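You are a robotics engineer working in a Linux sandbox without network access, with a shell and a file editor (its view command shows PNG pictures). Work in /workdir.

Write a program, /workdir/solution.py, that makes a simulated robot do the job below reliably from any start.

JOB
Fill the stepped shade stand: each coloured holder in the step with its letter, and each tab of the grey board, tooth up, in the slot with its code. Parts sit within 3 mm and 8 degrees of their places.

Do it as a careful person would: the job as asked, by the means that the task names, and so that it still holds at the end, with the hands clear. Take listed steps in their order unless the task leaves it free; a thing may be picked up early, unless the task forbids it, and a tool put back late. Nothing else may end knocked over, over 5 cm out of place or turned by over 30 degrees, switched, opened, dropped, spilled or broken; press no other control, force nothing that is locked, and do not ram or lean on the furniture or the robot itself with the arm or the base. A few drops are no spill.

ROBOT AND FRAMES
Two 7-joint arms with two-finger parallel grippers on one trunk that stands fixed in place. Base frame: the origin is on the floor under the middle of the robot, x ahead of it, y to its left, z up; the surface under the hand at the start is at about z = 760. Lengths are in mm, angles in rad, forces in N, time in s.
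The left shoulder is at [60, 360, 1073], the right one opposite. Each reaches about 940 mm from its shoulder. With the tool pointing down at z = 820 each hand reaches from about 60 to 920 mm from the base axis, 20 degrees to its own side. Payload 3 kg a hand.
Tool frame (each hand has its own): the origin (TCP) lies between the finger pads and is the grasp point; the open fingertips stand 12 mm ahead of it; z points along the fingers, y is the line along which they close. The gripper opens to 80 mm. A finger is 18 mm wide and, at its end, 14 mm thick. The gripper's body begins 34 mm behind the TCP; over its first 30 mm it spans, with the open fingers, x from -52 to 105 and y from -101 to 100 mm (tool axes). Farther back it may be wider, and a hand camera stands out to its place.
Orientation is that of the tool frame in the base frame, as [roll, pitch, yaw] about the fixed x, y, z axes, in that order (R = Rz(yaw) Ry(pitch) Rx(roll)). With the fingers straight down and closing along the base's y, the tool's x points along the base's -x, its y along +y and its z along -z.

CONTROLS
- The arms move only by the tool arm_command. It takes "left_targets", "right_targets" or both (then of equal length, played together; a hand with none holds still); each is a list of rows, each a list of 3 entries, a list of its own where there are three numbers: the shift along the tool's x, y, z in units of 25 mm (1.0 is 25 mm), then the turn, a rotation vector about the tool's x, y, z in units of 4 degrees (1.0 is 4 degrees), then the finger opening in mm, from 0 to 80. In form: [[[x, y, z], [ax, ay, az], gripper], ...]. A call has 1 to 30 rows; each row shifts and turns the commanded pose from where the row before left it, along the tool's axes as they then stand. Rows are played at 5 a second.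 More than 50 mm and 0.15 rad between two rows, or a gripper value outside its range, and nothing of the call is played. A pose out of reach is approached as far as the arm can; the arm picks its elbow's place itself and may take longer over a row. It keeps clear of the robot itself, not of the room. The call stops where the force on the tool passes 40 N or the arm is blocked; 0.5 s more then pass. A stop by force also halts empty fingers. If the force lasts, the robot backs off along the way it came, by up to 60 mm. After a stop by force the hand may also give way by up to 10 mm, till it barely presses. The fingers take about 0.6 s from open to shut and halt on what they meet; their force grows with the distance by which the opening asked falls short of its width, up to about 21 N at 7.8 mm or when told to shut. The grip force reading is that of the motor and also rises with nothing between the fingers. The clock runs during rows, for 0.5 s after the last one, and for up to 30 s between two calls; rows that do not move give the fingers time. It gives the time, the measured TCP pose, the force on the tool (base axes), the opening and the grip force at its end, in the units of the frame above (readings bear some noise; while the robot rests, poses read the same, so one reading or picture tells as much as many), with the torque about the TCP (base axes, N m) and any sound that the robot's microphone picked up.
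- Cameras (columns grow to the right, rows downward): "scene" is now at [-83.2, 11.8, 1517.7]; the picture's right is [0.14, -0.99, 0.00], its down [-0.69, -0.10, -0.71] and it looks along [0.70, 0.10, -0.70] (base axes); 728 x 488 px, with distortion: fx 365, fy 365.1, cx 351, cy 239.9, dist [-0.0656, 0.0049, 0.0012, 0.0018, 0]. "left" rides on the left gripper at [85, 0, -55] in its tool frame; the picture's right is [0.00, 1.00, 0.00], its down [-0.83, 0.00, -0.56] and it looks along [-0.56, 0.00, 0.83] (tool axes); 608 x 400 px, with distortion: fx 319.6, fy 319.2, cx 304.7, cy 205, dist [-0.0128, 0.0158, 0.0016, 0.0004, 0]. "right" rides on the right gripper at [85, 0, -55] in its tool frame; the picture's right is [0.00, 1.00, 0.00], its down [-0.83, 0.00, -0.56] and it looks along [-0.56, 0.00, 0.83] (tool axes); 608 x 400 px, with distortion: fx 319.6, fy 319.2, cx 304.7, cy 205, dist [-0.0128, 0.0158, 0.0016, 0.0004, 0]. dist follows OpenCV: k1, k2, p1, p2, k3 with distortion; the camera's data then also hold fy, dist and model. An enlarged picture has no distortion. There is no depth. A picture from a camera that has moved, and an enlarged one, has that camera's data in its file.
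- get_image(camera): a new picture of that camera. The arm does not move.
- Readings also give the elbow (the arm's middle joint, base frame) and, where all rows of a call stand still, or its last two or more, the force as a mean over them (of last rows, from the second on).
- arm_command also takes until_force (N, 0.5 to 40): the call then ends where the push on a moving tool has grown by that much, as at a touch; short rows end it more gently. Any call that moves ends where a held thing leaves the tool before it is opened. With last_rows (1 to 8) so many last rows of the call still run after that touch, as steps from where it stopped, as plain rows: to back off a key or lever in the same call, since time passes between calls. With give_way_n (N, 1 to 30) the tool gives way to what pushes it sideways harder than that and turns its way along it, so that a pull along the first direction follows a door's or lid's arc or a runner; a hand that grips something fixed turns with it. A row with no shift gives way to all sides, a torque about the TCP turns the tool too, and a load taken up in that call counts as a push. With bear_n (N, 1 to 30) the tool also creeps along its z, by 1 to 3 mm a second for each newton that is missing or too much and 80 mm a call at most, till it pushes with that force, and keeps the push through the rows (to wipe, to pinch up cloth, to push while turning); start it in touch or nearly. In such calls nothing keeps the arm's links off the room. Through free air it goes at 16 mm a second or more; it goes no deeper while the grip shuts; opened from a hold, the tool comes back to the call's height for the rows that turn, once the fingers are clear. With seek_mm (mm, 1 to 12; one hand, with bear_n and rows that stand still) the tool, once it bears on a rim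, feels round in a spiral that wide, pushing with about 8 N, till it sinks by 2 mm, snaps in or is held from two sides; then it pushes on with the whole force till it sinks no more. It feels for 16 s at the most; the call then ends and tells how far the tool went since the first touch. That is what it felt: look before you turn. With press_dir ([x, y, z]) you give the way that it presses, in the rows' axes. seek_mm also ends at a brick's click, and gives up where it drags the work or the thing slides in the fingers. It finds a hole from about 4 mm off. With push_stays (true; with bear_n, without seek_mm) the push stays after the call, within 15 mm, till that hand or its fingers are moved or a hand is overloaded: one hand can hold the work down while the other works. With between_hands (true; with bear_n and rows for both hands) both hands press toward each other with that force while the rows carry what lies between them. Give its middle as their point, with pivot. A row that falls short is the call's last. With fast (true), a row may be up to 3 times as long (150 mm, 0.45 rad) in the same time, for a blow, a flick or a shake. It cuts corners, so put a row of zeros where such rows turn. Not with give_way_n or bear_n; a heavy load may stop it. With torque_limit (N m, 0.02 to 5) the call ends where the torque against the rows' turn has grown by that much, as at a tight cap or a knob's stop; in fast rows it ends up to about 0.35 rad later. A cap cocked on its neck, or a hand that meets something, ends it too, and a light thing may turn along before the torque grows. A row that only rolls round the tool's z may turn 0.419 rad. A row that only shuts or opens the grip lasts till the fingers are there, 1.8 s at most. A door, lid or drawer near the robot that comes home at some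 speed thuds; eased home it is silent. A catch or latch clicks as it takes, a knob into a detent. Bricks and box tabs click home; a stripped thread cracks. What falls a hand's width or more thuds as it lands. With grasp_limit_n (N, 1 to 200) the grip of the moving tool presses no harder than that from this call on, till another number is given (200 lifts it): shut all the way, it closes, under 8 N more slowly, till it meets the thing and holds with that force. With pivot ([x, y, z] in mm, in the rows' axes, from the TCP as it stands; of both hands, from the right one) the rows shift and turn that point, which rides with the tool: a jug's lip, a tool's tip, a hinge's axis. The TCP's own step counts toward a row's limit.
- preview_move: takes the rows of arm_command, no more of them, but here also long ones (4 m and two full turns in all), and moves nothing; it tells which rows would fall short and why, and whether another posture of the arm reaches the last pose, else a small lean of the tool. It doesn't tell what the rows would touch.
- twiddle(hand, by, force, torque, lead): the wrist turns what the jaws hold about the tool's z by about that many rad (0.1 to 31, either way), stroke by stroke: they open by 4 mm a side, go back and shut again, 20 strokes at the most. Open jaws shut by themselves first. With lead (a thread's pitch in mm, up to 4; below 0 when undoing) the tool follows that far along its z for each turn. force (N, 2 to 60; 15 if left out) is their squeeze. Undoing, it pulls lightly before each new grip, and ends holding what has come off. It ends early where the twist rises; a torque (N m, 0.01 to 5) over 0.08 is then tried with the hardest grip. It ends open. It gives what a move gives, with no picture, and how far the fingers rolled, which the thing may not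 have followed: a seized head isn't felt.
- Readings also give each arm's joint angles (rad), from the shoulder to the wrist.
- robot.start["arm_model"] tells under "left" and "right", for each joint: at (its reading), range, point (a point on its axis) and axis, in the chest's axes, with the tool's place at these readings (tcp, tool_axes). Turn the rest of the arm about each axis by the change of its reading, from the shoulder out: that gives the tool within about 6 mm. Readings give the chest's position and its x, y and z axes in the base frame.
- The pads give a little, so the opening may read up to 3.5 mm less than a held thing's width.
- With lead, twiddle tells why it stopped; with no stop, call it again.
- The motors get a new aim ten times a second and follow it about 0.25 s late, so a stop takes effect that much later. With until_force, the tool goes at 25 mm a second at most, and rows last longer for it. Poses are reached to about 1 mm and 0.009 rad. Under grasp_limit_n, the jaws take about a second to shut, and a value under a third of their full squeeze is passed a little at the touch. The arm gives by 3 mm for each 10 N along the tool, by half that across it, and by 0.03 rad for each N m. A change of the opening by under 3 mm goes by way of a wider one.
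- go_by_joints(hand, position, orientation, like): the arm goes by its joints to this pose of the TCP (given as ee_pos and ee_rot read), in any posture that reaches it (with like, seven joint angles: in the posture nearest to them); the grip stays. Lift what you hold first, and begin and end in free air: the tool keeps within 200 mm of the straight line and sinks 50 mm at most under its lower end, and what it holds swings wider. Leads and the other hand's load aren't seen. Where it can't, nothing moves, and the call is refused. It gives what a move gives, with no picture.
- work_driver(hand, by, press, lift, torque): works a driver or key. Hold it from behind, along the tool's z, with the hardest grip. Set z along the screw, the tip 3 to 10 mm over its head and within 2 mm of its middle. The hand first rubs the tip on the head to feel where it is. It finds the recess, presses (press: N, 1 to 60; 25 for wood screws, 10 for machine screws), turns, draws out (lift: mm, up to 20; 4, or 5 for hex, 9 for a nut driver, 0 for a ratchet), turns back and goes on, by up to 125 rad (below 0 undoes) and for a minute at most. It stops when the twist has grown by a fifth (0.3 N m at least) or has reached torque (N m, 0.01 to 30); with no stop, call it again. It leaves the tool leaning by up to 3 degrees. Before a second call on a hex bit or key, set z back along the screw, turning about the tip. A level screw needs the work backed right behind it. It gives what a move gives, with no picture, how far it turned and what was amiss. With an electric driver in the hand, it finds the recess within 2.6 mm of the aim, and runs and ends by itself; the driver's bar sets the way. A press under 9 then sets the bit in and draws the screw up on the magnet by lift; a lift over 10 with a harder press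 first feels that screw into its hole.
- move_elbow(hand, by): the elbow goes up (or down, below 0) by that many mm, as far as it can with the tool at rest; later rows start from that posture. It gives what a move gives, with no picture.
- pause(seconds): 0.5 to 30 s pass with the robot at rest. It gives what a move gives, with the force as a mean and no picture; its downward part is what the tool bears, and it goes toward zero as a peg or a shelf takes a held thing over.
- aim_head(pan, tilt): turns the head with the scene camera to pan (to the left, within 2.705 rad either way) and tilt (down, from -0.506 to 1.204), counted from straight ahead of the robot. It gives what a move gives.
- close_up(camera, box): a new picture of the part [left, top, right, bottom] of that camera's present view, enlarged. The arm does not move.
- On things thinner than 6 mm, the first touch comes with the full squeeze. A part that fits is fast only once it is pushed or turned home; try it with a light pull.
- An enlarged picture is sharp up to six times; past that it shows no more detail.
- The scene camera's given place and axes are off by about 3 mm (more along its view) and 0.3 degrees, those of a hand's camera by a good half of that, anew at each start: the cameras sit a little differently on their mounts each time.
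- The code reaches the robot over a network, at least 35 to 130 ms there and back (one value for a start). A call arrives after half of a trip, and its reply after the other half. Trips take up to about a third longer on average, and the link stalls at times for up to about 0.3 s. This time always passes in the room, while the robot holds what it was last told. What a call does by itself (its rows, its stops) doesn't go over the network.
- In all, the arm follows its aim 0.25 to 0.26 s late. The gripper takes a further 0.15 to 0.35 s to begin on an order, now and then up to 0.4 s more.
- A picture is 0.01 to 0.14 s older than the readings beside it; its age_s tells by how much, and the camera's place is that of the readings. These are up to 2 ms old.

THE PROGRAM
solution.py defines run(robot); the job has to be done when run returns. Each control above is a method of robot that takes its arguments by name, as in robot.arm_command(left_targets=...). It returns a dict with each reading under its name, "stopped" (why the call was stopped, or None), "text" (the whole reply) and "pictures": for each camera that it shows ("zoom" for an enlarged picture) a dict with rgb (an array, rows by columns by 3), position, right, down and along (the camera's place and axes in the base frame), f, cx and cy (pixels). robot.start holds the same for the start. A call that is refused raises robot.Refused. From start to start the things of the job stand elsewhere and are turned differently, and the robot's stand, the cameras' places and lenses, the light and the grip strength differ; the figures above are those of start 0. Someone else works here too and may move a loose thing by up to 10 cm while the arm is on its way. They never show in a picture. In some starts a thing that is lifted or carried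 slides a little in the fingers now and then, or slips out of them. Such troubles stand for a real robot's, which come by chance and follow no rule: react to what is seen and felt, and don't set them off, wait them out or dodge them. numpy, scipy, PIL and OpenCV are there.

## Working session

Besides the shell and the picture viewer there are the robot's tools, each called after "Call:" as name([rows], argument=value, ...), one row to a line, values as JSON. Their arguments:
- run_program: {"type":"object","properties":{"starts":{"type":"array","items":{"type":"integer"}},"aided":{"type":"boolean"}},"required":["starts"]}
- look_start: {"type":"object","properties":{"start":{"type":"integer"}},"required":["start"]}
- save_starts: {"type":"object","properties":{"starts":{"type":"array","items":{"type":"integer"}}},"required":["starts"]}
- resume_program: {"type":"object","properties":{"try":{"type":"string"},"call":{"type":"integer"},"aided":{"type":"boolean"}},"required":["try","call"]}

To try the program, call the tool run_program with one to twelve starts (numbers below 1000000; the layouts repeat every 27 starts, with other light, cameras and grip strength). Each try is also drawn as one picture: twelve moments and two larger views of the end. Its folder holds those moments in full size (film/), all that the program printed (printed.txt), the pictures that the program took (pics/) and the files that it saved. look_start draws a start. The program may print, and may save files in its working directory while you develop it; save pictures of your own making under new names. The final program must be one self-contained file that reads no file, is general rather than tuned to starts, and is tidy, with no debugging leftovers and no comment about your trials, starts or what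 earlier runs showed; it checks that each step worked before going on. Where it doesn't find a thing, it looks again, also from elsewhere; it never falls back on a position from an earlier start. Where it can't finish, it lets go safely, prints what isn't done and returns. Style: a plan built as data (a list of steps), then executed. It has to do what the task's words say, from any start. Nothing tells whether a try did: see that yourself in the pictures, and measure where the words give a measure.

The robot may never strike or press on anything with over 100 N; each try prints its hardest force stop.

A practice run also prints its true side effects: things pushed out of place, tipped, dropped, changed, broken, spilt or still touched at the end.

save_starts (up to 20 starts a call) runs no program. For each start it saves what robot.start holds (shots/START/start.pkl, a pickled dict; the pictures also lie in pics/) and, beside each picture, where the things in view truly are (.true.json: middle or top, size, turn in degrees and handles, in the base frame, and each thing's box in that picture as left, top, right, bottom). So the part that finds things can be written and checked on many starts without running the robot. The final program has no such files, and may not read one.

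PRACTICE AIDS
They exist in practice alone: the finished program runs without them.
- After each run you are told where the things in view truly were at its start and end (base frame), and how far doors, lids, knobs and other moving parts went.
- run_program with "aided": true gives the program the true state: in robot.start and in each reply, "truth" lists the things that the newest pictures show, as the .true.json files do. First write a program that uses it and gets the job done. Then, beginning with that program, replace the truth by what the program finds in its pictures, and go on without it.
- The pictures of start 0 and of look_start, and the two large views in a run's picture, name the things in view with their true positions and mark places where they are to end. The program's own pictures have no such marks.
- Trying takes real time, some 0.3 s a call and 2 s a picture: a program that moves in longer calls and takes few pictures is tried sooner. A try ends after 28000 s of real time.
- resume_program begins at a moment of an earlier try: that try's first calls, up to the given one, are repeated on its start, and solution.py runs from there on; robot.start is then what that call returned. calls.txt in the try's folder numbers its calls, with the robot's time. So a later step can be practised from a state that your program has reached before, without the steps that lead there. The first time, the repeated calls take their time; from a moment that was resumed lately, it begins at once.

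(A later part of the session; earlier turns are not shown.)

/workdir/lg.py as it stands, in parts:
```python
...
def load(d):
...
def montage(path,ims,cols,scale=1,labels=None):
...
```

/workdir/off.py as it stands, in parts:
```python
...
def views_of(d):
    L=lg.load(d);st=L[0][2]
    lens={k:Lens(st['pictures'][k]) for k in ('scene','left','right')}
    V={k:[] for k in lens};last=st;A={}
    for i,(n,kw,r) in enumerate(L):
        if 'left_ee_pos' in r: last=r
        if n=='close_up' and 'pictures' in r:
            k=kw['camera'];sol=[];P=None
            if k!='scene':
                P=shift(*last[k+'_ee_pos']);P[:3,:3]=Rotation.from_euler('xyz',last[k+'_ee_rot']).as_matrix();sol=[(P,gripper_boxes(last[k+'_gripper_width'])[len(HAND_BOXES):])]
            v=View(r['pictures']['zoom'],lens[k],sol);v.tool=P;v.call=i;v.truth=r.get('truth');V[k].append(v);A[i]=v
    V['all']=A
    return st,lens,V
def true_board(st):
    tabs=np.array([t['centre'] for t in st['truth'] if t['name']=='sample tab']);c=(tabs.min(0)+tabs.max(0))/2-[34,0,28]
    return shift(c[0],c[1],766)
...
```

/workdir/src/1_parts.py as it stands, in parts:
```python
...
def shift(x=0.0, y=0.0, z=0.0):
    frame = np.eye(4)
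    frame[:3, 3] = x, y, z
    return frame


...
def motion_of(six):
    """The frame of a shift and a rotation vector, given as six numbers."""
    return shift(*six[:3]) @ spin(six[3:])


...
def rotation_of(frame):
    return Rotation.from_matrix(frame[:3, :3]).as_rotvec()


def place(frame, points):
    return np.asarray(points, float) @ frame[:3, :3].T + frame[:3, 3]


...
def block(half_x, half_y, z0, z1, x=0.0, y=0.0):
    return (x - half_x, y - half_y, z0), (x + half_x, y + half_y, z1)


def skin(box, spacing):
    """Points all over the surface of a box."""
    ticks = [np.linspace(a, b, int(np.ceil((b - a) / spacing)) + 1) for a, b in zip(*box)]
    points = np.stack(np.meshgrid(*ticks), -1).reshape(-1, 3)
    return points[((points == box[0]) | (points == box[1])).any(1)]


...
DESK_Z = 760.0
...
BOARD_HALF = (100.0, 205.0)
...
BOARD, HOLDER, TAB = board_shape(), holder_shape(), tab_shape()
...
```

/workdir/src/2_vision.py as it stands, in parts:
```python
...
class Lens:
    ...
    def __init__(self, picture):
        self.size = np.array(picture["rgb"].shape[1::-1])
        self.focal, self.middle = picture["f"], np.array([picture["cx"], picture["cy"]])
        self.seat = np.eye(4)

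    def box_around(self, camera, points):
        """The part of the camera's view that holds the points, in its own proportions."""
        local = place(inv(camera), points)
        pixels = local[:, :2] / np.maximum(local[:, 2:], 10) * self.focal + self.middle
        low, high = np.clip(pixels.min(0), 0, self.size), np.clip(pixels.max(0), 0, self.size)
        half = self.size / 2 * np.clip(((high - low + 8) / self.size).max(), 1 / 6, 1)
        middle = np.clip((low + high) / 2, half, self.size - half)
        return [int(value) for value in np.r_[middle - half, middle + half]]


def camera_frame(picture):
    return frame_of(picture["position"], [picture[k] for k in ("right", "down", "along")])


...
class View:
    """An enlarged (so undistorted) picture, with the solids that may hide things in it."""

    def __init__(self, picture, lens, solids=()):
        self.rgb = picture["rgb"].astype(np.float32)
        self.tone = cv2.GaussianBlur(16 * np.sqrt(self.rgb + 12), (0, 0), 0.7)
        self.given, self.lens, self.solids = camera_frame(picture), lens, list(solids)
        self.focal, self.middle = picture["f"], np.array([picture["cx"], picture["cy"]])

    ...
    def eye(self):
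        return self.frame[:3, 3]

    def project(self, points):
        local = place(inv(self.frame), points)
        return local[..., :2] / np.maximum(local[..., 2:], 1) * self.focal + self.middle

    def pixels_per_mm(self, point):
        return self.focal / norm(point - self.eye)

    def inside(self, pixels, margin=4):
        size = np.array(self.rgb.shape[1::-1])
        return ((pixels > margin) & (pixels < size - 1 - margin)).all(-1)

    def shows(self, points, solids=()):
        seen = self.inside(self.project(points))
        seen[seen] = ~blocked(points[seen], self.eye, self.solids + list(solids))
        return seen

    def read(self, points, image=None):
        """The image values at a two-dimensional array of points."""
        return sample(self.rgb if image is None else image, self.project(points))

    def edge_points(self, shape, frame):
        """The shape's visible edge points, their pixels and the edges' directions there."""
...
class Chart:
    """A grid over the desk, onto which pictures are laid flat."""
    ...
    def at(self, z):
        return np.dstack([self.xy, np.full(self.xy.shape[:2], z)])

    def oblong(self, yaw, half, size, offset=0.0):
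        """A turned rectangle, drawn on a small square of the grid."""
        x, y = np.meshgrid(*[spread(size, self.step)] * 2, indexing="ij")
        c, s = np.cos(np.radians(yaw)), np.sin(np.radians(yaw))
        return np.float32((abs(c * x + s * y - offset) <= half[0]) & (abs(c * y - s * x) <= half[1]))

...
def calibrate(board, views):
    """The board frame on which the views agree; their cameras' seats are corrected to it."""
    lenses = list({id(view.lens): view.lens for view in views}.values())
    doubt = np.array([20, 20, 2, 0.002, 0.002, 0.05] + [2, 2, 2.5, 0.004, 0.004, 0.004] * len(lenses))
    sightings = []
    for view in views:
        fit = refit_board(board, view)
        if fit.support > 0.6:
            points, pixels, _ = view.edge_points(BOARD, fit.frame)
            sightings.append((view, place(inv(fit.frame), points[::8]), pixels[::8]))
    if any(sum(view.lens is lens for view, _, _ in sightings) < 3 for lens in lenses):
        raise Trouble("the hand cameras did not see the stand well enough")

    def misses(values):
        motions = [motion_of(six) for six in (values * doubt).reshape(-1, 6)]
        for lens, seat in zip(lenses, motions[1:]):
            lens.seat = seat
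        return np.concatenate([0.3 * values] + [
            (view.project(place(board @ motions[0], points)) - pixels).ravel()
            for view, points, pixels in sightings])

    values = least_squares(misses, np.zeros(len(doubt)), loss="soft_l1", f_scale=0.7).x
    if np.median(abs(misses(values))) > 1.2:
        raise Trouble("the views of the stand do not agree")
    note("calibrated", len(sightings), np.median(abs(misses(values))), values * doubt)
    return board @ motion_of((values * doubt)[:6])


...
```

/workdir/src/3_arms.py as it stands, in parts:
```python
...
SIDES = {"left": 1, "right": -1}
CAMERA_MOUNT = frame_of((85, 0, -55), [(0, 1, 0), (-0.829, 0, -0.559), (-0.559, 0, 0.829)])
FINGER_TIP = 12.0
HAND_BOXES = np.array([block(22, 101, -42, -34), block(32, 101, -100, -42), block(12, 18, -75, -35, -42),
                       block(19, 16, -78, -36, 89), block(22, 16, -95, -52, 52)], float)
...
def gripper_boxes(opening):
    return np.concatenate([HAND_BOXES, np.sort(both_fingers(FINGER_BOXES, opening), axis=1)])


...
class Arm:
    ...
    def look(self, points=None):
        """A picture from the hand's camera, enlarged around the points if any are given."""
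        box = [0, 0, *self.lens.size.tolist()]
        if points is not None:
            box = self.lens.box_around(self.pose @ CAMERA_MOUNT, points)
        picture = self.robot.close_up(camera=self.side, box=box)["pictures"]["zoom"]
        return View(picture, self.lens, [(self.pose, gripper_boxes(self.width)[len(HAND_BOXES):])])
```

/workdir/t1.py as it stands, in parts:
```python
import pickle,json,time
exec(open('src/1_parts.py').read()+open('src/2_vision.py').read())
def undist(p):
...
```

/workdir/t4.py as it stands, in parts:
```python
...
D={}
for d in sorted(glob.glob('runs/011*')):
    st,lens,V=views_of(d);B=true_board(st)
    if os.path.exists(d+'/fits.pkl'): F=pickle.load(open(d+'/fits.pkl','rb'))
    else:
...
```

```bash
cd /workdir; cat > t5.py <<'E'
exec(open('off.py').read())
for d in ['runs/011_start9','runs/011_start8','runs/011_start15']:
    st,lens,V=views_of(d);B=true_board(st);F=pickle.load(open(d+'/fits.pkl','rb'));L=lg.load(d)
    for side in SIDES:
        S=[]
        for i,(fr,sup) in F.items():
            v=V['all'][i]
            if v.lens is not lens[side]: continue
            p,px,_=v.edge_points(BOARD,fr);S.append((v,place(inv(fr),p[::8]),px[::8]))
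        def misses(x):
            lens[side].seat=motion_of(x/[1,1,1,500,500,500])
            return np.concatenate([(v.project(place(B,p))-px).ravel() for v,p,px in S])
        r=least_squares(misses,np.zeros(6));misses(r.x)
        print(d,side,r.x/[1,1,1,8.7,8.7,8.7])
        for v,p,px in S:
            e=(v.project(place(B,p))-px)/v.pixels_per_mm(B[:3,3]);m=inv(v.tool)@v.given
            print('   ',v.call,e.mean(0),e.std(0),'mount',m[:3,3],np.degrees(rotation_of(inv(CAMERA_MOUNT)@m)),L[v.call][2]['pictures']['zoom']['age_s'],round(v.focal))
E
python3 t5.py
```

```text
runs/011_start9 left [-2.09 -1.64  1.78 -0.19  0.29  0.11]
    7 [-0.28 -0.34] [0.31 0.18] mount [ 85.11  -0.56 -55.74] [-0.13  0.03  0.01] 0.071 316
    9 [0.22 0.27] [0.16 0.18] mount [ 85.2   -0.57 -55.8 ] [-0.24 -0.03 -0.04] 0.074 316
    11 [0.6 0.4] [0.29 0.11] mount [ 85.39  -0.06 -56.11] [-0.16 -0.    0.  ] 0.087 316
    15 [-0.6  -0.16] [0.2  0.19] mount [ 85.03   0.33 -55.75] [-0.28 -0.04 -0.01] 0.089 316
    17 [-0.51 -0.51] [0.15 0.07] mount [ 84.65   0.18 -55.91] [-0.33 -0.   -0.05] 0.082 549
    19 [-0.07 -0.1 ] [0.24 0.2 ] mount [ 84.59  -0.   -55.45] [-0.22 -0.03 -0.03] 0.084 391
    21 [0.49 0.46] [0.13 0.09] mount [ 84.92  -0.32 -55.84] [-0.13 -0.02  0.01] 0.083 517
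runs/011_start9 right [ 1.48 -0.24 -1.51 -0.16 -0.3  -0.05]
    27 [-0.13  0.34] [0.35 0.37] mount [ 84.56   0.12 -53.65] [-0.15  0.13 -0.02] 0.071 316
    29 [-0.2   0.73] [0.57 0.4 ] mount [ 84.52   0.18 -53.66] [-0.21  0.07  0.02] 0.074 316
    31 [-0.37  0.12] [0.21 0.07] mount [ 84.83   0.49 -53.95] [-0.26  0.01 -0.03] 0.07 316
    35 [ 0.81 -0.42] [0.17 0.09] mount [ 84.66  -0.48 -54.2 ] [-0.25  0.04  0.04] 0.088 316
    37 [0.35 0.15] [0.14 0.08] mount [ 85.36  -0.56 -53.99] [-0.24 -0.04  0.04] 0.068 551
    39 [0.23 0.08] [0.11 0.12] mount [ 84.79  -0.72 -54.2 ] [-0.22 -0.02 -0.02] 0.074 391
    41 [ 0.01 -0.33] [0.1  0.12] mount [ 84.27  -0.35 -54.07] [-0.12  0.07 -0.02] 0.09 361
    43 [-0.49 -0.08] [0.18 0.05] mount [ 84.28   0.15 -54.17] [-0.18  0.02 -0.08] 0.069 515
runs/011_start8 left [ 1.18 -0.85  0.14 -0.12  0.05  0.1 ]
    7 [-0.55 -0.17] [0.3  0.09] mount [ 84.33   0.24 -55.5 ] [-0.17 -0.02 -0.04] 0.031 316
    9 [-0.27  0.14] [0.11 0.13] mount [ 84.71  -0.15 -55.73] [-0.21 -0.03 -0.03] 0.043 316
    11 [ 0.62 -0.1 ] [0.14 0.08] mount [ 84.78   0.06 -56.29] [-0.19 -0.02 -0.04] 0.053 316
    15 [-0.24  0.34] [0.14 0.33] mount [ 86.18   0.01 -55.51] [-0.27  0.02 -0.05] 0.042 316
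    17 [-0.01  0.55] [0.09 0.1 ] mount [ 85.97   0.19 -55.31] [-0.27 -0.03  0.  ] 0.053 551
    19 [-0.55 -0.12] [0.1  0.17] mount [ 85.65   0.88 -55.7 ] [-0.32 -0.05 -0.01] 0.025 391
    21 [ 0.23 -0.55] [0.06 0.06] mount [ 84.65   0.13 -56.07] [-0.2  -0.01 -0.03] 0.037 515
runs/011_start8 right [ 0.96  0.54 -4.4  -0.12  0.09  0.05]
    27 [-0.8   0.01] [0.58 0.68] mount [ 85.52   1.07 -53.4 ] [-0.25 -0.03 -0.06] 0.025 316
    29 [-0.58  0.84] [0.69 0.35] mount [ 85.73   0.16 -53.83] [-0.16 -0.01 -0.1 ] 0.049 316
    31 [0.63 1.29] [0.1  0.15] mount [ 85.78   0.06 -53.3 ] [-0.21 -0.07 -0.02] 0.031 316
    35 [ 0.73 -1.32] [0.15 0.28] mount [ 83.81   0.12 -54.45] [-0.21 -0.02 -0.  ] 0.038 316
    37 [ 0.42 -1.13] [0.17 0.27] mount [ 83.87  -0.21 -54.09] [-0.32  0.06  0.08] 0.049 551
    39 [-0.2   0.21] [0.21 0.22] mount [ 84.41   0.26 -53.87] [-0.15  0.02  0.  ] 0.021 391
    41 [-0.5  -0.38] [0.21 0.19] mount [ 84.24   0.83 -54.  ] [-0.19  0.03 -0.01] 0.025 363
    43 [-0.26  1.08] [0.08 0.22] mount [ 85.86   0.38 -53.78] [-0.22  0.   -0.06] 0.05 513
runs/011_start15 left [ 1.98 -0.31 -1.71  0.02 -0.01 -0.07]
    7 [1.26 0.37] [0.58 0.34] mount [ 84.59   0.03 -55.7 ] [-0.11 -0.01  0.07] 0.089 316
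    9 [-0.41 -0.1 ] [0.08 0.1 ] mount [ 84.12   0.21 -55.92] [-0.11  0.02  0.03] 0.082 316
    11 [-0.18 -0.02] [0.08 0.03] mount [ 84.45  -0.35 -56.23] [-0.06  0.02  0.08] 0.095 316
    13 [-0.24  0.37] [0.07 0.11] mount [ 84.91   0.12 -55.92] [-0.14  0.03  0.1 ] 0.082 316
    15 [ 0.07 -0.08] [0.18 0.08] mount [ 85.76   0.56 -55.81] [-0.23 -0.12  0.02] 0.093 316
    17 [0.49 0.4 ] [0.15 0.11] mount [ 86.35   0.26 -55.61] [-0.33 -0.1   0.01] 0.088 554
    19 [-0.55 -0.18] [0.12 0.04] mount [ 85.05   0.8  -55.99] [-0.21 -0.13 -0.03] 0.086 391
    21 [-0.14 -0.33] [0.04 0.06] mount [ 84.35  -0.35 -55.94] [-0.07  0.02  0.08] 0.076 519
runs/011_start15 right [0.44 0.06 0.98 0.06 0.03 0.08]
    27 [-0.05 -1.13] [0.45 0.32] mount [ 84.93   0.86 -53.81] [-0.09  0.09  0.15] 0.091 316
    29 [-0.37  0.16] [0.62 0.32] mount [ 85.22   0.96 -53.46] [-0.2   0.02  0.08] 0.094 316
    31 [0.5  0.53] [0.03 0.02] mount [ 85.16   0.81 -53.57] [-0.02  0.05  0.16] 0.097 316
    33 [-0.01  1.95] [0.24 0.18] mount [ 85.06   1.41 -52.95] [0.04 0.04 0.11] 0.079 316
    35 [0.11 0.16] [0.03 0.03] mount [ 85.01   0.92 -53.47] [-0.15  0.1   0.07] 0.094 316
    37 [ 0.05 -0.52] [0.04 0.05] mount [ 85.06   0.98 -53.85] [-0.14  0.07  0.11] 0.079 672
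    39 [-0.11 -0.11] [0.05 0.08] mount [ 85.38   0.85 -53.36] [-0.17  0.07  0.21] 0.099 517
```

```bash
cd /workdir; cat > t5.py <<'E'
exec(open('off.py').read())
for d in sorted(glob.glob('runs/011*')):
    st,lens,V=views_of(d);B=true_board(st);F=pickle.load(open(d+'/fits.pkl','rb'));L=lg.load(d)
    for side in SIDES:
        S=[]
        for i,(fr,sup) in F.items():
            v=V['all'][i]
            if v.lens is not lens[side]: continue
            p,px,_=v.edge_points(BOARD,fr);S.append((v,place(inv(fr),p[::8]),px[::8]));v.g0=v.given;v.f0=v.focal
        for mode in ('tool','tool+f','given+base'):
            def misses(x):
                lens[side].seat=motion_of(x[:6]/[1,1,1,500,500,500])
                for v,_,_ in S:
                    v.given=v.tool@CAMERA_MOUNT if mode[0]=='t' else shift(*x[6:9])@v.g0
                    v.focal=v.f0*(1+x[9]/100*(mode=='tool+f'))
                b=shift(*x[6:9])@B if mode[0]=='t' else B
                return np.concatenate([.05*x]+[(v.project(place(b,p))-px).ravel() for v,p,px in S])
            r=least_squares(misses,np.zeros(10),loss='soft_l1',f_scale=.5,max_nfev=30);misses(r.x)
            print(d[9:],side,mode,r.x/[1,1,1,8.7,8.7,8.7,1,1,1,1],round(np.median(abs(r.fun)),2))
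        print('     base offset',np.mean([(v.g0-v.tool@CAMERA_MOUNT)[:3,3] for v,_,_ in S],0),np.std([(v.g0-v.tool@CAMERA_MOUNT)[:3,3] for v,_,_ in S],0))
E
python3 t5.py
```

```text
start1 left tool [ 0.53 -1.97  3.   -0.21  0.28  0.01 -0.05 -0.07 -0.33  0.  ] 0.09
start1 left tool+f [ 0.83 -2.16  1.98 -0.25  0.21  0.01 -0.02 -0.05 -0.43  0.46] 0.09
start1 left given+base [ 0.99 -1.85  3.31  0.02  0.24 -0.08  0.19 -0.38 -0.23  0.  ] 0.12
     base offset [-0.25  0.67  1.01] [0.22 0.1  0.15]
start1 right tool [-0.03 -0.39  1.   -0.37 -0.03  0.11 -0.1  -0.06 -0.04  0.  ] 0.19
start1 right tool+f [-0.57 -0.76 -0.86 -0.44  0.09  0.11 -0.05 -0.1  -0.18  0.81] 0.2
start1 right given+base [ 0.2  -0.11  0.79 -0.11 -0.03  0.03  0.34  0.87  1.08  0.  ] 0.16
     base offset [-0.22 -0.97 -1.26] [0.23 0.16 0.14]
start15 left tool [ 1.36 -0.23 -2.22 -0.17  0.1  -0.04 -0.01  0.27 -0.21  0.  ] 0.15
start15 left tool+f [ 1.91 -0.6  -4.04 -0.24 -0.02 -0.04  0.06  0.29 -0.41  0.81] 0.14
start15 left given+base [ 2.06 -0.18 -2.23  0.01 -0.02 -0.1  -0.15 -0.2  -0.77  0.  ] 0.17
     base offset [ 0.64 -0.2   0.97] [0.21 0.19 0.16]
start15 right tool [ 1.89 -1.13  1.01 -0.08  0.1   0.18 -0.62  0.5   0.81  0.  ] 0.21
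start15 right tool+f [ 0.76 -1.9  -1.39 -0.21  0.27  0.18 -0.49  0.18  0.23  1.23] 0.21
start15 right given+base [ 2.51 -0.83  0.06  0.05  0.01  0.03  1.47 -1.82 -0.32  0.  ] 0.15
     base offset [-0.48  0.83 -1.51] [0.22 0.13 0.29]
start18 left tool [ 0.75 -3.59  3.42 -0.26  0.04 -0.05  0.5  -0.15 -1.66  0.  ] 0.12
start18 left tool+f [ 1.19 -3.91  2.   -0.32 -0.05 -0.05  0.56 -0.13 -1.82  0.65] 0.11
start18 left given+base [ 0.69 -2.41  1.87  0.02  0.03 -0.06  0.56  0.29 -0.68  0.  ] 0.1
     base offset [-0.45  0.02  0.74] [0.34 0.16 0.13]
start18 right tool [-0.48 -1.21  0.75 -0.27  0.13 -0.06 -0.16 -0.05 -0.26  0.  ] 0.17
start18 right tool+f [-0.54 -1.25  0.53 -0.27  0.15 -0.06 -0.15 -0.05 -0.28  0.1 ] 0.17
start18 right given+base [-0.15 -1.8   1.26 -0.14  0.06 -0.07 -0.43  0.39  1.74  0.  ] 0.15
     base offset [ 0.54 -0.52 -1.02] [0.33 0.37 0.17]
start5 left tool [-0.79  0.29  0.97 -0.19  0.02 -0.15  0.07  0.03 -0.59  0.  ] 0.18
start5 left tool+f [-0.76  0.27  0.88 -0.19  0.02 -0.15  0.07  0.04 -0.59  0.04] 0.18
start5 left given+base [-0.8   0.01  1.32 -0.02  0.04 -0.11 -0.35 -0.23 -0.08  0.  ] 0.17
     base offset [0.26 0.45 0.82] [0.15 0.25 0.27]
start5 right tool [ 2.21 -0.57  2.88 -0.14 -0.2  -0.04 -0.33  1.09 -0.67  0.  ] 0.2
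start5 right tool+f [ 0.88 -1.56 -1.65 -0.34  0.05 -0.03 -0.35  1.12 -0.08  1.57] 0.19
start5 right given+base [ 0.26 -0.04  2.73  0.09 -0.03 -0.07  0.79  0.45  0.89  0.  ] 0.28
     base offset [-0.73 -0.24 -1.17] [0.12 0.18 0.12]
start6 left tool [-1.    0.04  0.46 -0.39  0.18 -0.1  -0.26  0.05 -0.06  0.  ] 0.2
start6 left tool+f [-0.85 -0.06 -0.03 -0.41  0.15 -0.1  -0.25  0.06 -0.11  0.22] 0.2
start6 left given+base [-0.99 -0.06  1.17 -0.14  0.19 -0.09 -0.04  0.68  0.02  0.  ] 0.13
     base offset [ 0.13 -0.51  0.91] [0.29 0.1  0.27]
start6 right tool [-0.1  -0.55  3.04 -0.52 -0.02  0.17  0.06  0.04 -0.56  0.  ] 0.25
start6 right tool+f [-0.99 -1.23  0.03 -0.64  0.18  0.17  0.16 -0.   -0.87  1.36] 0.19
start6 right given+base [-0.47 -0.07  2.64 -0.25  0.02  0.2  -0.39 -0.49  1.09  0.  ] 0.22
     base offset [ 0.45  0.35 -1.2 ] [0.18 0.22 0.25]
start7 left tool [-1.7  -0.92 -4.21 -0.28  0.22  0.08 -0.3  -0.32  0.81  0.  ] 0.25
start7 left tool+f [-0.22 -1.73 -7.54 -0.42 -0.01  0.09 -0.06  0.08  0.2   1.6 ] 0.21
start7 left given+base [-1.75 -0.36 -4.14 -0.04  0.27  0.05 -0.24 -0.07 -1.47  0.  ] 0.24
     base offset [0.27 0.31 0.88] [0.14 0.09 0.2 ]
start7 right tool [ 0.64 -0.17 -0.4  -0.36  0.03 -0.13 -0.1  -0.05 -0.03  0.  ] 0.16
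start7 right tool+f [ 0.53 -0.24 -0.82 -0.38  0.05 -0.13 -0.09 -0.06 -0.06  0.18] 0.16
start7 right given+base [ 0.26  0.03 -0.53 -0.13  0.11 -0.17  0.91  0.16  0.93  0.  ] 0.26
     base offset [-0.45  0.11 -1.14] [0.18 0.16 0.14]
start8 left tool [ 1.79 -0.57 -0.33 -0.32 -0.05  0.02 -0.04 -0.17 -0.24  0.  ] 0.12
start8 left tool+f [ 2.1  -0.78 -1.39 -0.36 -0.12  0.02 -0.01 -0.15 -0.34  0.47] 0.09
start8 left given+base [ 1.7  -0.9   0.32 -0.13 -0.02  0.03 -0.55  0.18 -0.09  0.  ] 0.13
     base offset [0.58 0.08 0.87] [0.24 0.18 0.25]
start8 right tool [ 1.5   0.71 -3.54 -0.24  0.03 -0.1   0.06  0.13 -0.05  0.  ] 0.11
start8 right tool+f [ 1.26  0.56 -4.34 -0.27  0.08 -0.1   0.08  0.12 -0.11  0.34] 0.12
start8 right given+base [ 1.38  0.32 -3.25 -0.1   0.06 -0.07  0.74 -0.32  1.68  0.  ] 0.17
     base offset [-0.75  0.34 -1.3 ] [0.2  0.15 0.17]
start9 left tool [-1.62 -0.17  1.01 -0.24  0.18  0.09  0.12 -0.21  0.02  0.  ] 0.13
start9 left tool+f [-1.38 -0.33  0.19 -0.27  0.13  0.09  0.15 -0.2  -0.06  0.37] 0.13
start9 left given+base [-1.83 -1.6   2.49 -0.13  0.24  0.14  0.16  0.51  1.02  0.  ] 0.12
     base offset [-0.25 -0.37  0.75] [0.22 0.14 0.21]
start9 right tool [ 0.66 -1.09  0.07 -0.42 -0.18 -0.08 -0.02 -0.04 -0.93  0.  ] 0.21
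start9 right tool+f [-0.04 -1.52 -2.21 -0.51 -0.02 -0.09  0.05 -0.07 -1.11  1.01] 0.2
start9 right given+base [ 1.03 -0.14 -0.97 -0.13 -0.22 -0.03 -0.22 -0.41  0.58  0.  ] 0.17
     base offset [ 0.49  0.32 -1.01] [0.23 0.12 0.24]
```

```bash
cd /workdir; python3 - <<'E'
s=open('src/2_vision.py').read()
s=s.replace('''    def __init__(self, picture, lens, solids=()):
''','''    def __init__(self, picture, lens, given, solids=()):
''').replace("self.given, self.lens, self.solids = camera_frame(picture), lens, list(solids)","self.given, self.lens, self.solids = given, lens, list(solids)")
s=s.replace("doubt = np.array([20, 20, 2, 0.002, 0.002, 0.05]","doubt = np.array([20, 20, 0.7, 0.001, 0.001, 0.05]")
s+='''TALLEST = 250.0


def bare_desk(view, ground):
    """Which pixels show nothing but the dark desk, given points that lie mostly on it."""
    rgb = cv2.GaussianBlur(view.rgb, (0, 0), 1.0)
    colours = view.read(ground, rgb)[view.inside(view.project(ground))]
    usual = np.percentile(colours, 35, axis=0) + 6
    relative = (rgb + 6) / usual
    bare = (relative.max(2) < 1.9) & (relative.max(2) < 1.3 * relative.min(2))
    return cv2.erode(np.float32(bare), np.ones((3, 3)))


def clutter_heights(chart, views):
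    """How high things stand over the desk at each place of the chart.

    Space is empty where any view sees bare desk through it. What is left counts as a thing,
    and not as a flat bright patch, if it hides desk that another view shows to be bare.
    """
    ground = chart.at(DESK_Z)
    masks = [bare_desk(view, ground) for view in views]

    def sight(view, mask, points):
        seen = view.shows(points.reshape(-1, 3)).reshape(points.shape[:2])
        bare = view.read(points, mask) > 0.5
        return seen & bare, seen & ~bare

    open_desk, covered = np.any([sight(view, mask, ground) for view, mask in zip(views, masks)], 0)
    standing = ~open_desk & ~covered
    heights = np.zeros(open_desk.shape, np.float32)
    for height in np.arange(24, TALLEST, 9.0):
        points = chart.at(DESK_Z + height)
        empty, hiding = False, 0
        for view, mask in zip(views, masks):
            bare, other = sight(view, mask, points)
            behind = points + (points - view.eye) * height / (view.eye[2] - DESK_Z - height)
            empty, hiding = empty | bare, hiding + (other & chart.value(open_desk, behind, False))
        standing = (standing | (hiding >= 2)) & ~empty
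        standing = ndimage.binary_opening(standing, np.ones((2, 2)))
        heights[standing] = height + 9
    return heights


'''
s=s.replace('''    def oblong(self''','''    def cells(self, points):
        return np.rint((points[..., :2] - self.xy[0, 0]) / self.step).astype(np.int32)

    def value(self, image, points, outside):
        """The image's values under the points."""
        i, j = np.moveaxis(self.cells(points), -1, 0)
        within = (i >= 0) & (j >= 0) & (i < image.shape[0]) & (j < image.shape[1])
        return np.where(within, image[i * within, j * within], outside)

    def oblong(self''')
open('src/2_vision.py','w').write(s)
s=open('off.py').read()
s=s.replace("v=View(r['pictures']['zoom'],lens[k],sol)","v=View(r['pictures']['zoom'],lens[k],camera_frame(r['pictures']['zoom']) if P is None else P@CAMERA_MOUNT,sol)")
open('off.py','w').write(s)
s=open('src/3_arms.py').read()
s=s.replace("(-0.829, 0, -0.559), (-0.559, 0, 0.829)","(-0.8275, 0, -0.5614), (-0.5614, 0, 0.8275)")
s=s.replace('''        box = [0, 0, *self.lens.size.tolist()]
        if points is not None:
            box = self.lens.box_around(self.pose @ CAMERA_MOUNT, points)
        picture = self.robot.close_up(camera=self.side, box=box)["pictures"]["zoom"]
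        return View(picture, self.lens, [(self.pose, gripper_boxes(self.width)[len(HAND_BOXES):])])
''','''        camera = self.pose @ CAMERA_MOUNT
        picture = self.robot.close_up(camera=self.side, box=self.lens.box_around(camera, points))
        fingers = self.pose, gripper_boxes(self.width)[len(HAND_BOXES):]
        return View(picture["pictures"]["zoom"], self.lens, camera, [fingers])
''')
open('src/3_arms.py','w').write(s)
s=open('src/2_vision.py').read()
s=s.replace('''        local = place(inv(camera), points)
        pixels = local[:, :2] / np.max''','''        if points is None:
            return [0, 0, *self.size.tolist()]
        local = place(inv(camera), points)
        pixels = local[:, :2] / np.max''')
open('src/2_vision.py','w').write(s)
E
cat > t6.py <<'E'
exec(open('off.py').read())
ims=[]
for d in sorted(glob.glob(sys.argv[1]+'*')):
    st,lens,V=views_of(d);B=true_board(st)
    views=V['left'][:5]+V['right'][:5]
    ch=Chart(B[:2,3]+(90,0),270,600,6.)
    t=time.time();H=clutter_heights(ch,views);print(d,time.time()-t)
    im=cv2.applyColorMap(np.uint8(np.clip(H,0,255)),cv2.COLORMAP_TURBO)[:,:,::-1].copy();im[H==0]=0
    im=cv2.resize(im,None,fx=4,fy=4,interpolation=cv2.INTER_NEAREST)
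    def px(p): return tuple(int(x) for x in ((np.array(p[:2])-ch.xy[0,0])/6*4+2)[::-1])
    cv2.rectangle(im,px(place(B,(-100,-205,0))),px(place(B,(100,205,0))),(255,255,255));cv2.circle(im,px(place(B,(48,-353,0))),25,(255,255,255))
    ims.append(im[::-1,::-1])
    if d.endswith('t18'): M=[v.rgb*(1-.0*m[...,None])+m[...,None]*[0,70,0] for v in views[1:5]+views[5:9] for m in [bare_desk(v,ch.at(DESK_Z))]]
lg.montage('v/a.png',ims+M,4,.66)
E
python3 t6.py runs/011
```

```text
runs/011_start1 5.7099058628082275
runs/011_start15 6.044727325439453
runs/011_start18 5.975154638290405
runs/011_start5 6.425830602645874
runs/011_start6 6.535051584243774
runs/011_start7 5.950146913528442
runs/011_start8 6.493601560592651
runs/011_start9 4.423703193664551
```

View /workdir/v/a.png

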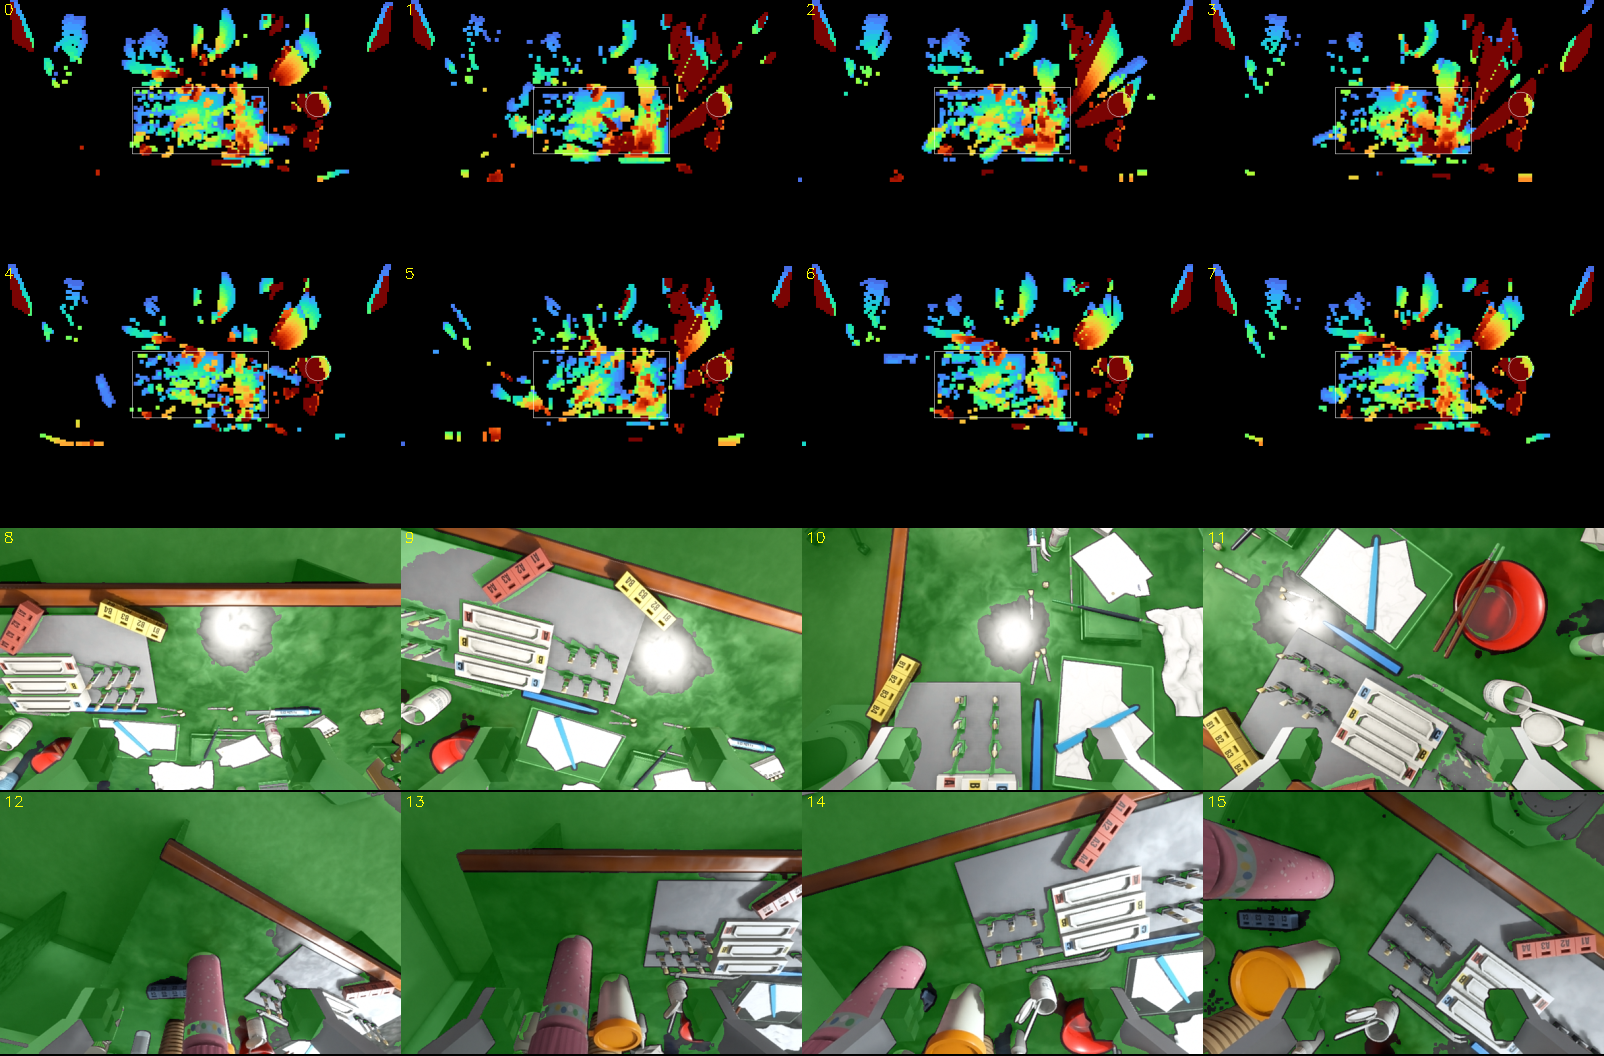

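```bash
cd /workdir; python3 - <<'E'
s=open('src/2_vision.py').read()
a=s.index('def bare_desk')
s=s[:a]+'''def bare_ground(view, ground, board):
    """Which pixels show only the dark desk or the grey board; ground is a grid over the desk."""
    rgb = cv2.GaussianBlur(view.rgb, (0, 0), 1.0)
    colours = view.read(ground, rgb)[view.inside(view.project(ground))]
    relative = (rgb + 6) / (np.percentile(colours, 35, axis=0) + 6)
    grey = relative.max(2) < 1.3 * relative.min(2)
    on_board = np.zeros(grey.shape, np.uint8)
    rim = view.project(place(board, skin(block(*np.add(BOARD_HALF, 5), 0, 0), 10)))
    if view.inside(rim, -50).any():
        cv2.fillConvexPoly(on_board, cv2.convexHull(np.int32(rim[view.inside(rim, -50)])), 1)
    return np.float32(grey & ((relative.max(2) < 1.9) | (on_board > 0)))


def clutter_heights(chart, views, board):
    """How high things stand over the desk at each place of the chart.

    Space is empty where any view sees bare ground through it. What is left counts as a thing,
    and not as a flat bright patch, if it hides ground that another view shows to be bare.
    """
    ground = chart.at(DESK_Z)
    masks = [bare_ground(view, ground, board) for view in views]
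    masks = [np.where(view.covered(), 0, 2 * cv2.erode(mask, np.ones((3, 3))) - 1).astype(np.float32)
             for view, mask in zip(views, masks)]

    def sights(points):
        """For each view: 1 where it sees bare ground through a point, -1 something else, 0 nothing."""
        return np.rint([view.read(points, mask) * view.inside(view.project(points))
                        for view, mask in zip(views, masks)])

    seen = sights(ground)
    open_ground, standing = (seen > 0).any(0), (seen == 0).all(0)
    supported = np.ones(standing.shape, bool)
    heights = np.zeros(standing.shape, np.float32)
    for height in np.arange(24, TALLEST, 9.0):
        points = chart.at(DESK_Z + height)
        seen = sights(points)
        behind = [points + (points - view.eye) * height / (view.eye[2] - DESK_Z - height) for view in views]
        hiding = ((seen < 0) & chart.value(open_ground, np.array(behind), False)).sum(0)
        supported = ndimage.binary_dilation(supported) & ~(seen > 0).any(0)
        standing = ndimage.binary_opening((standing | (hiding >= 2)) & supported, np.ones((2, 2)))
        heights[standing] = height + 9
    return heights


'''
s=s.replace('''    def read(self, points''','''    def covered(self):
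        """Which pixels are taken up by the solids, or nearly so."""
        mask = np.zeros(self.rgb.shape[:2], np.uint8)
        for frame, boxes in self.solids:
            for box in boxes:
                corners = self.project(place(frame, list(itertools.product(*box.T))))
                cv2.fillConvexPoly(mask, cv2.convexHull(np.int32(corners)), 1)
        return cv2.dilate(mask, np.ones((25, 25))) > 0

    def read(self, points''')
open('src/2_vision.py','w').write(s)
E
sed -i 's/clutter_heights(ch,views)/clutter_heights(ch,views,B)/; s/bare_desk(v,ch.at(DESK_Z))/bare_ground(v,ch.at(DESK_Z),B)*~v.covered()/' t6.py; python3 t6.py runs/011
```

```text
runs/011_start1 2.6483664512634277
runs/011_start15 2.6657865047454834
runs/011_start18 2.537774085998535
runs/011_start5 2.6048190593719482
runs/011_start6 2.3958728313446045
runs/011_start7 2.7239701747894287
runs/011_start8 2.5482101440429688
runs/011_start9 2.278665781021118
```

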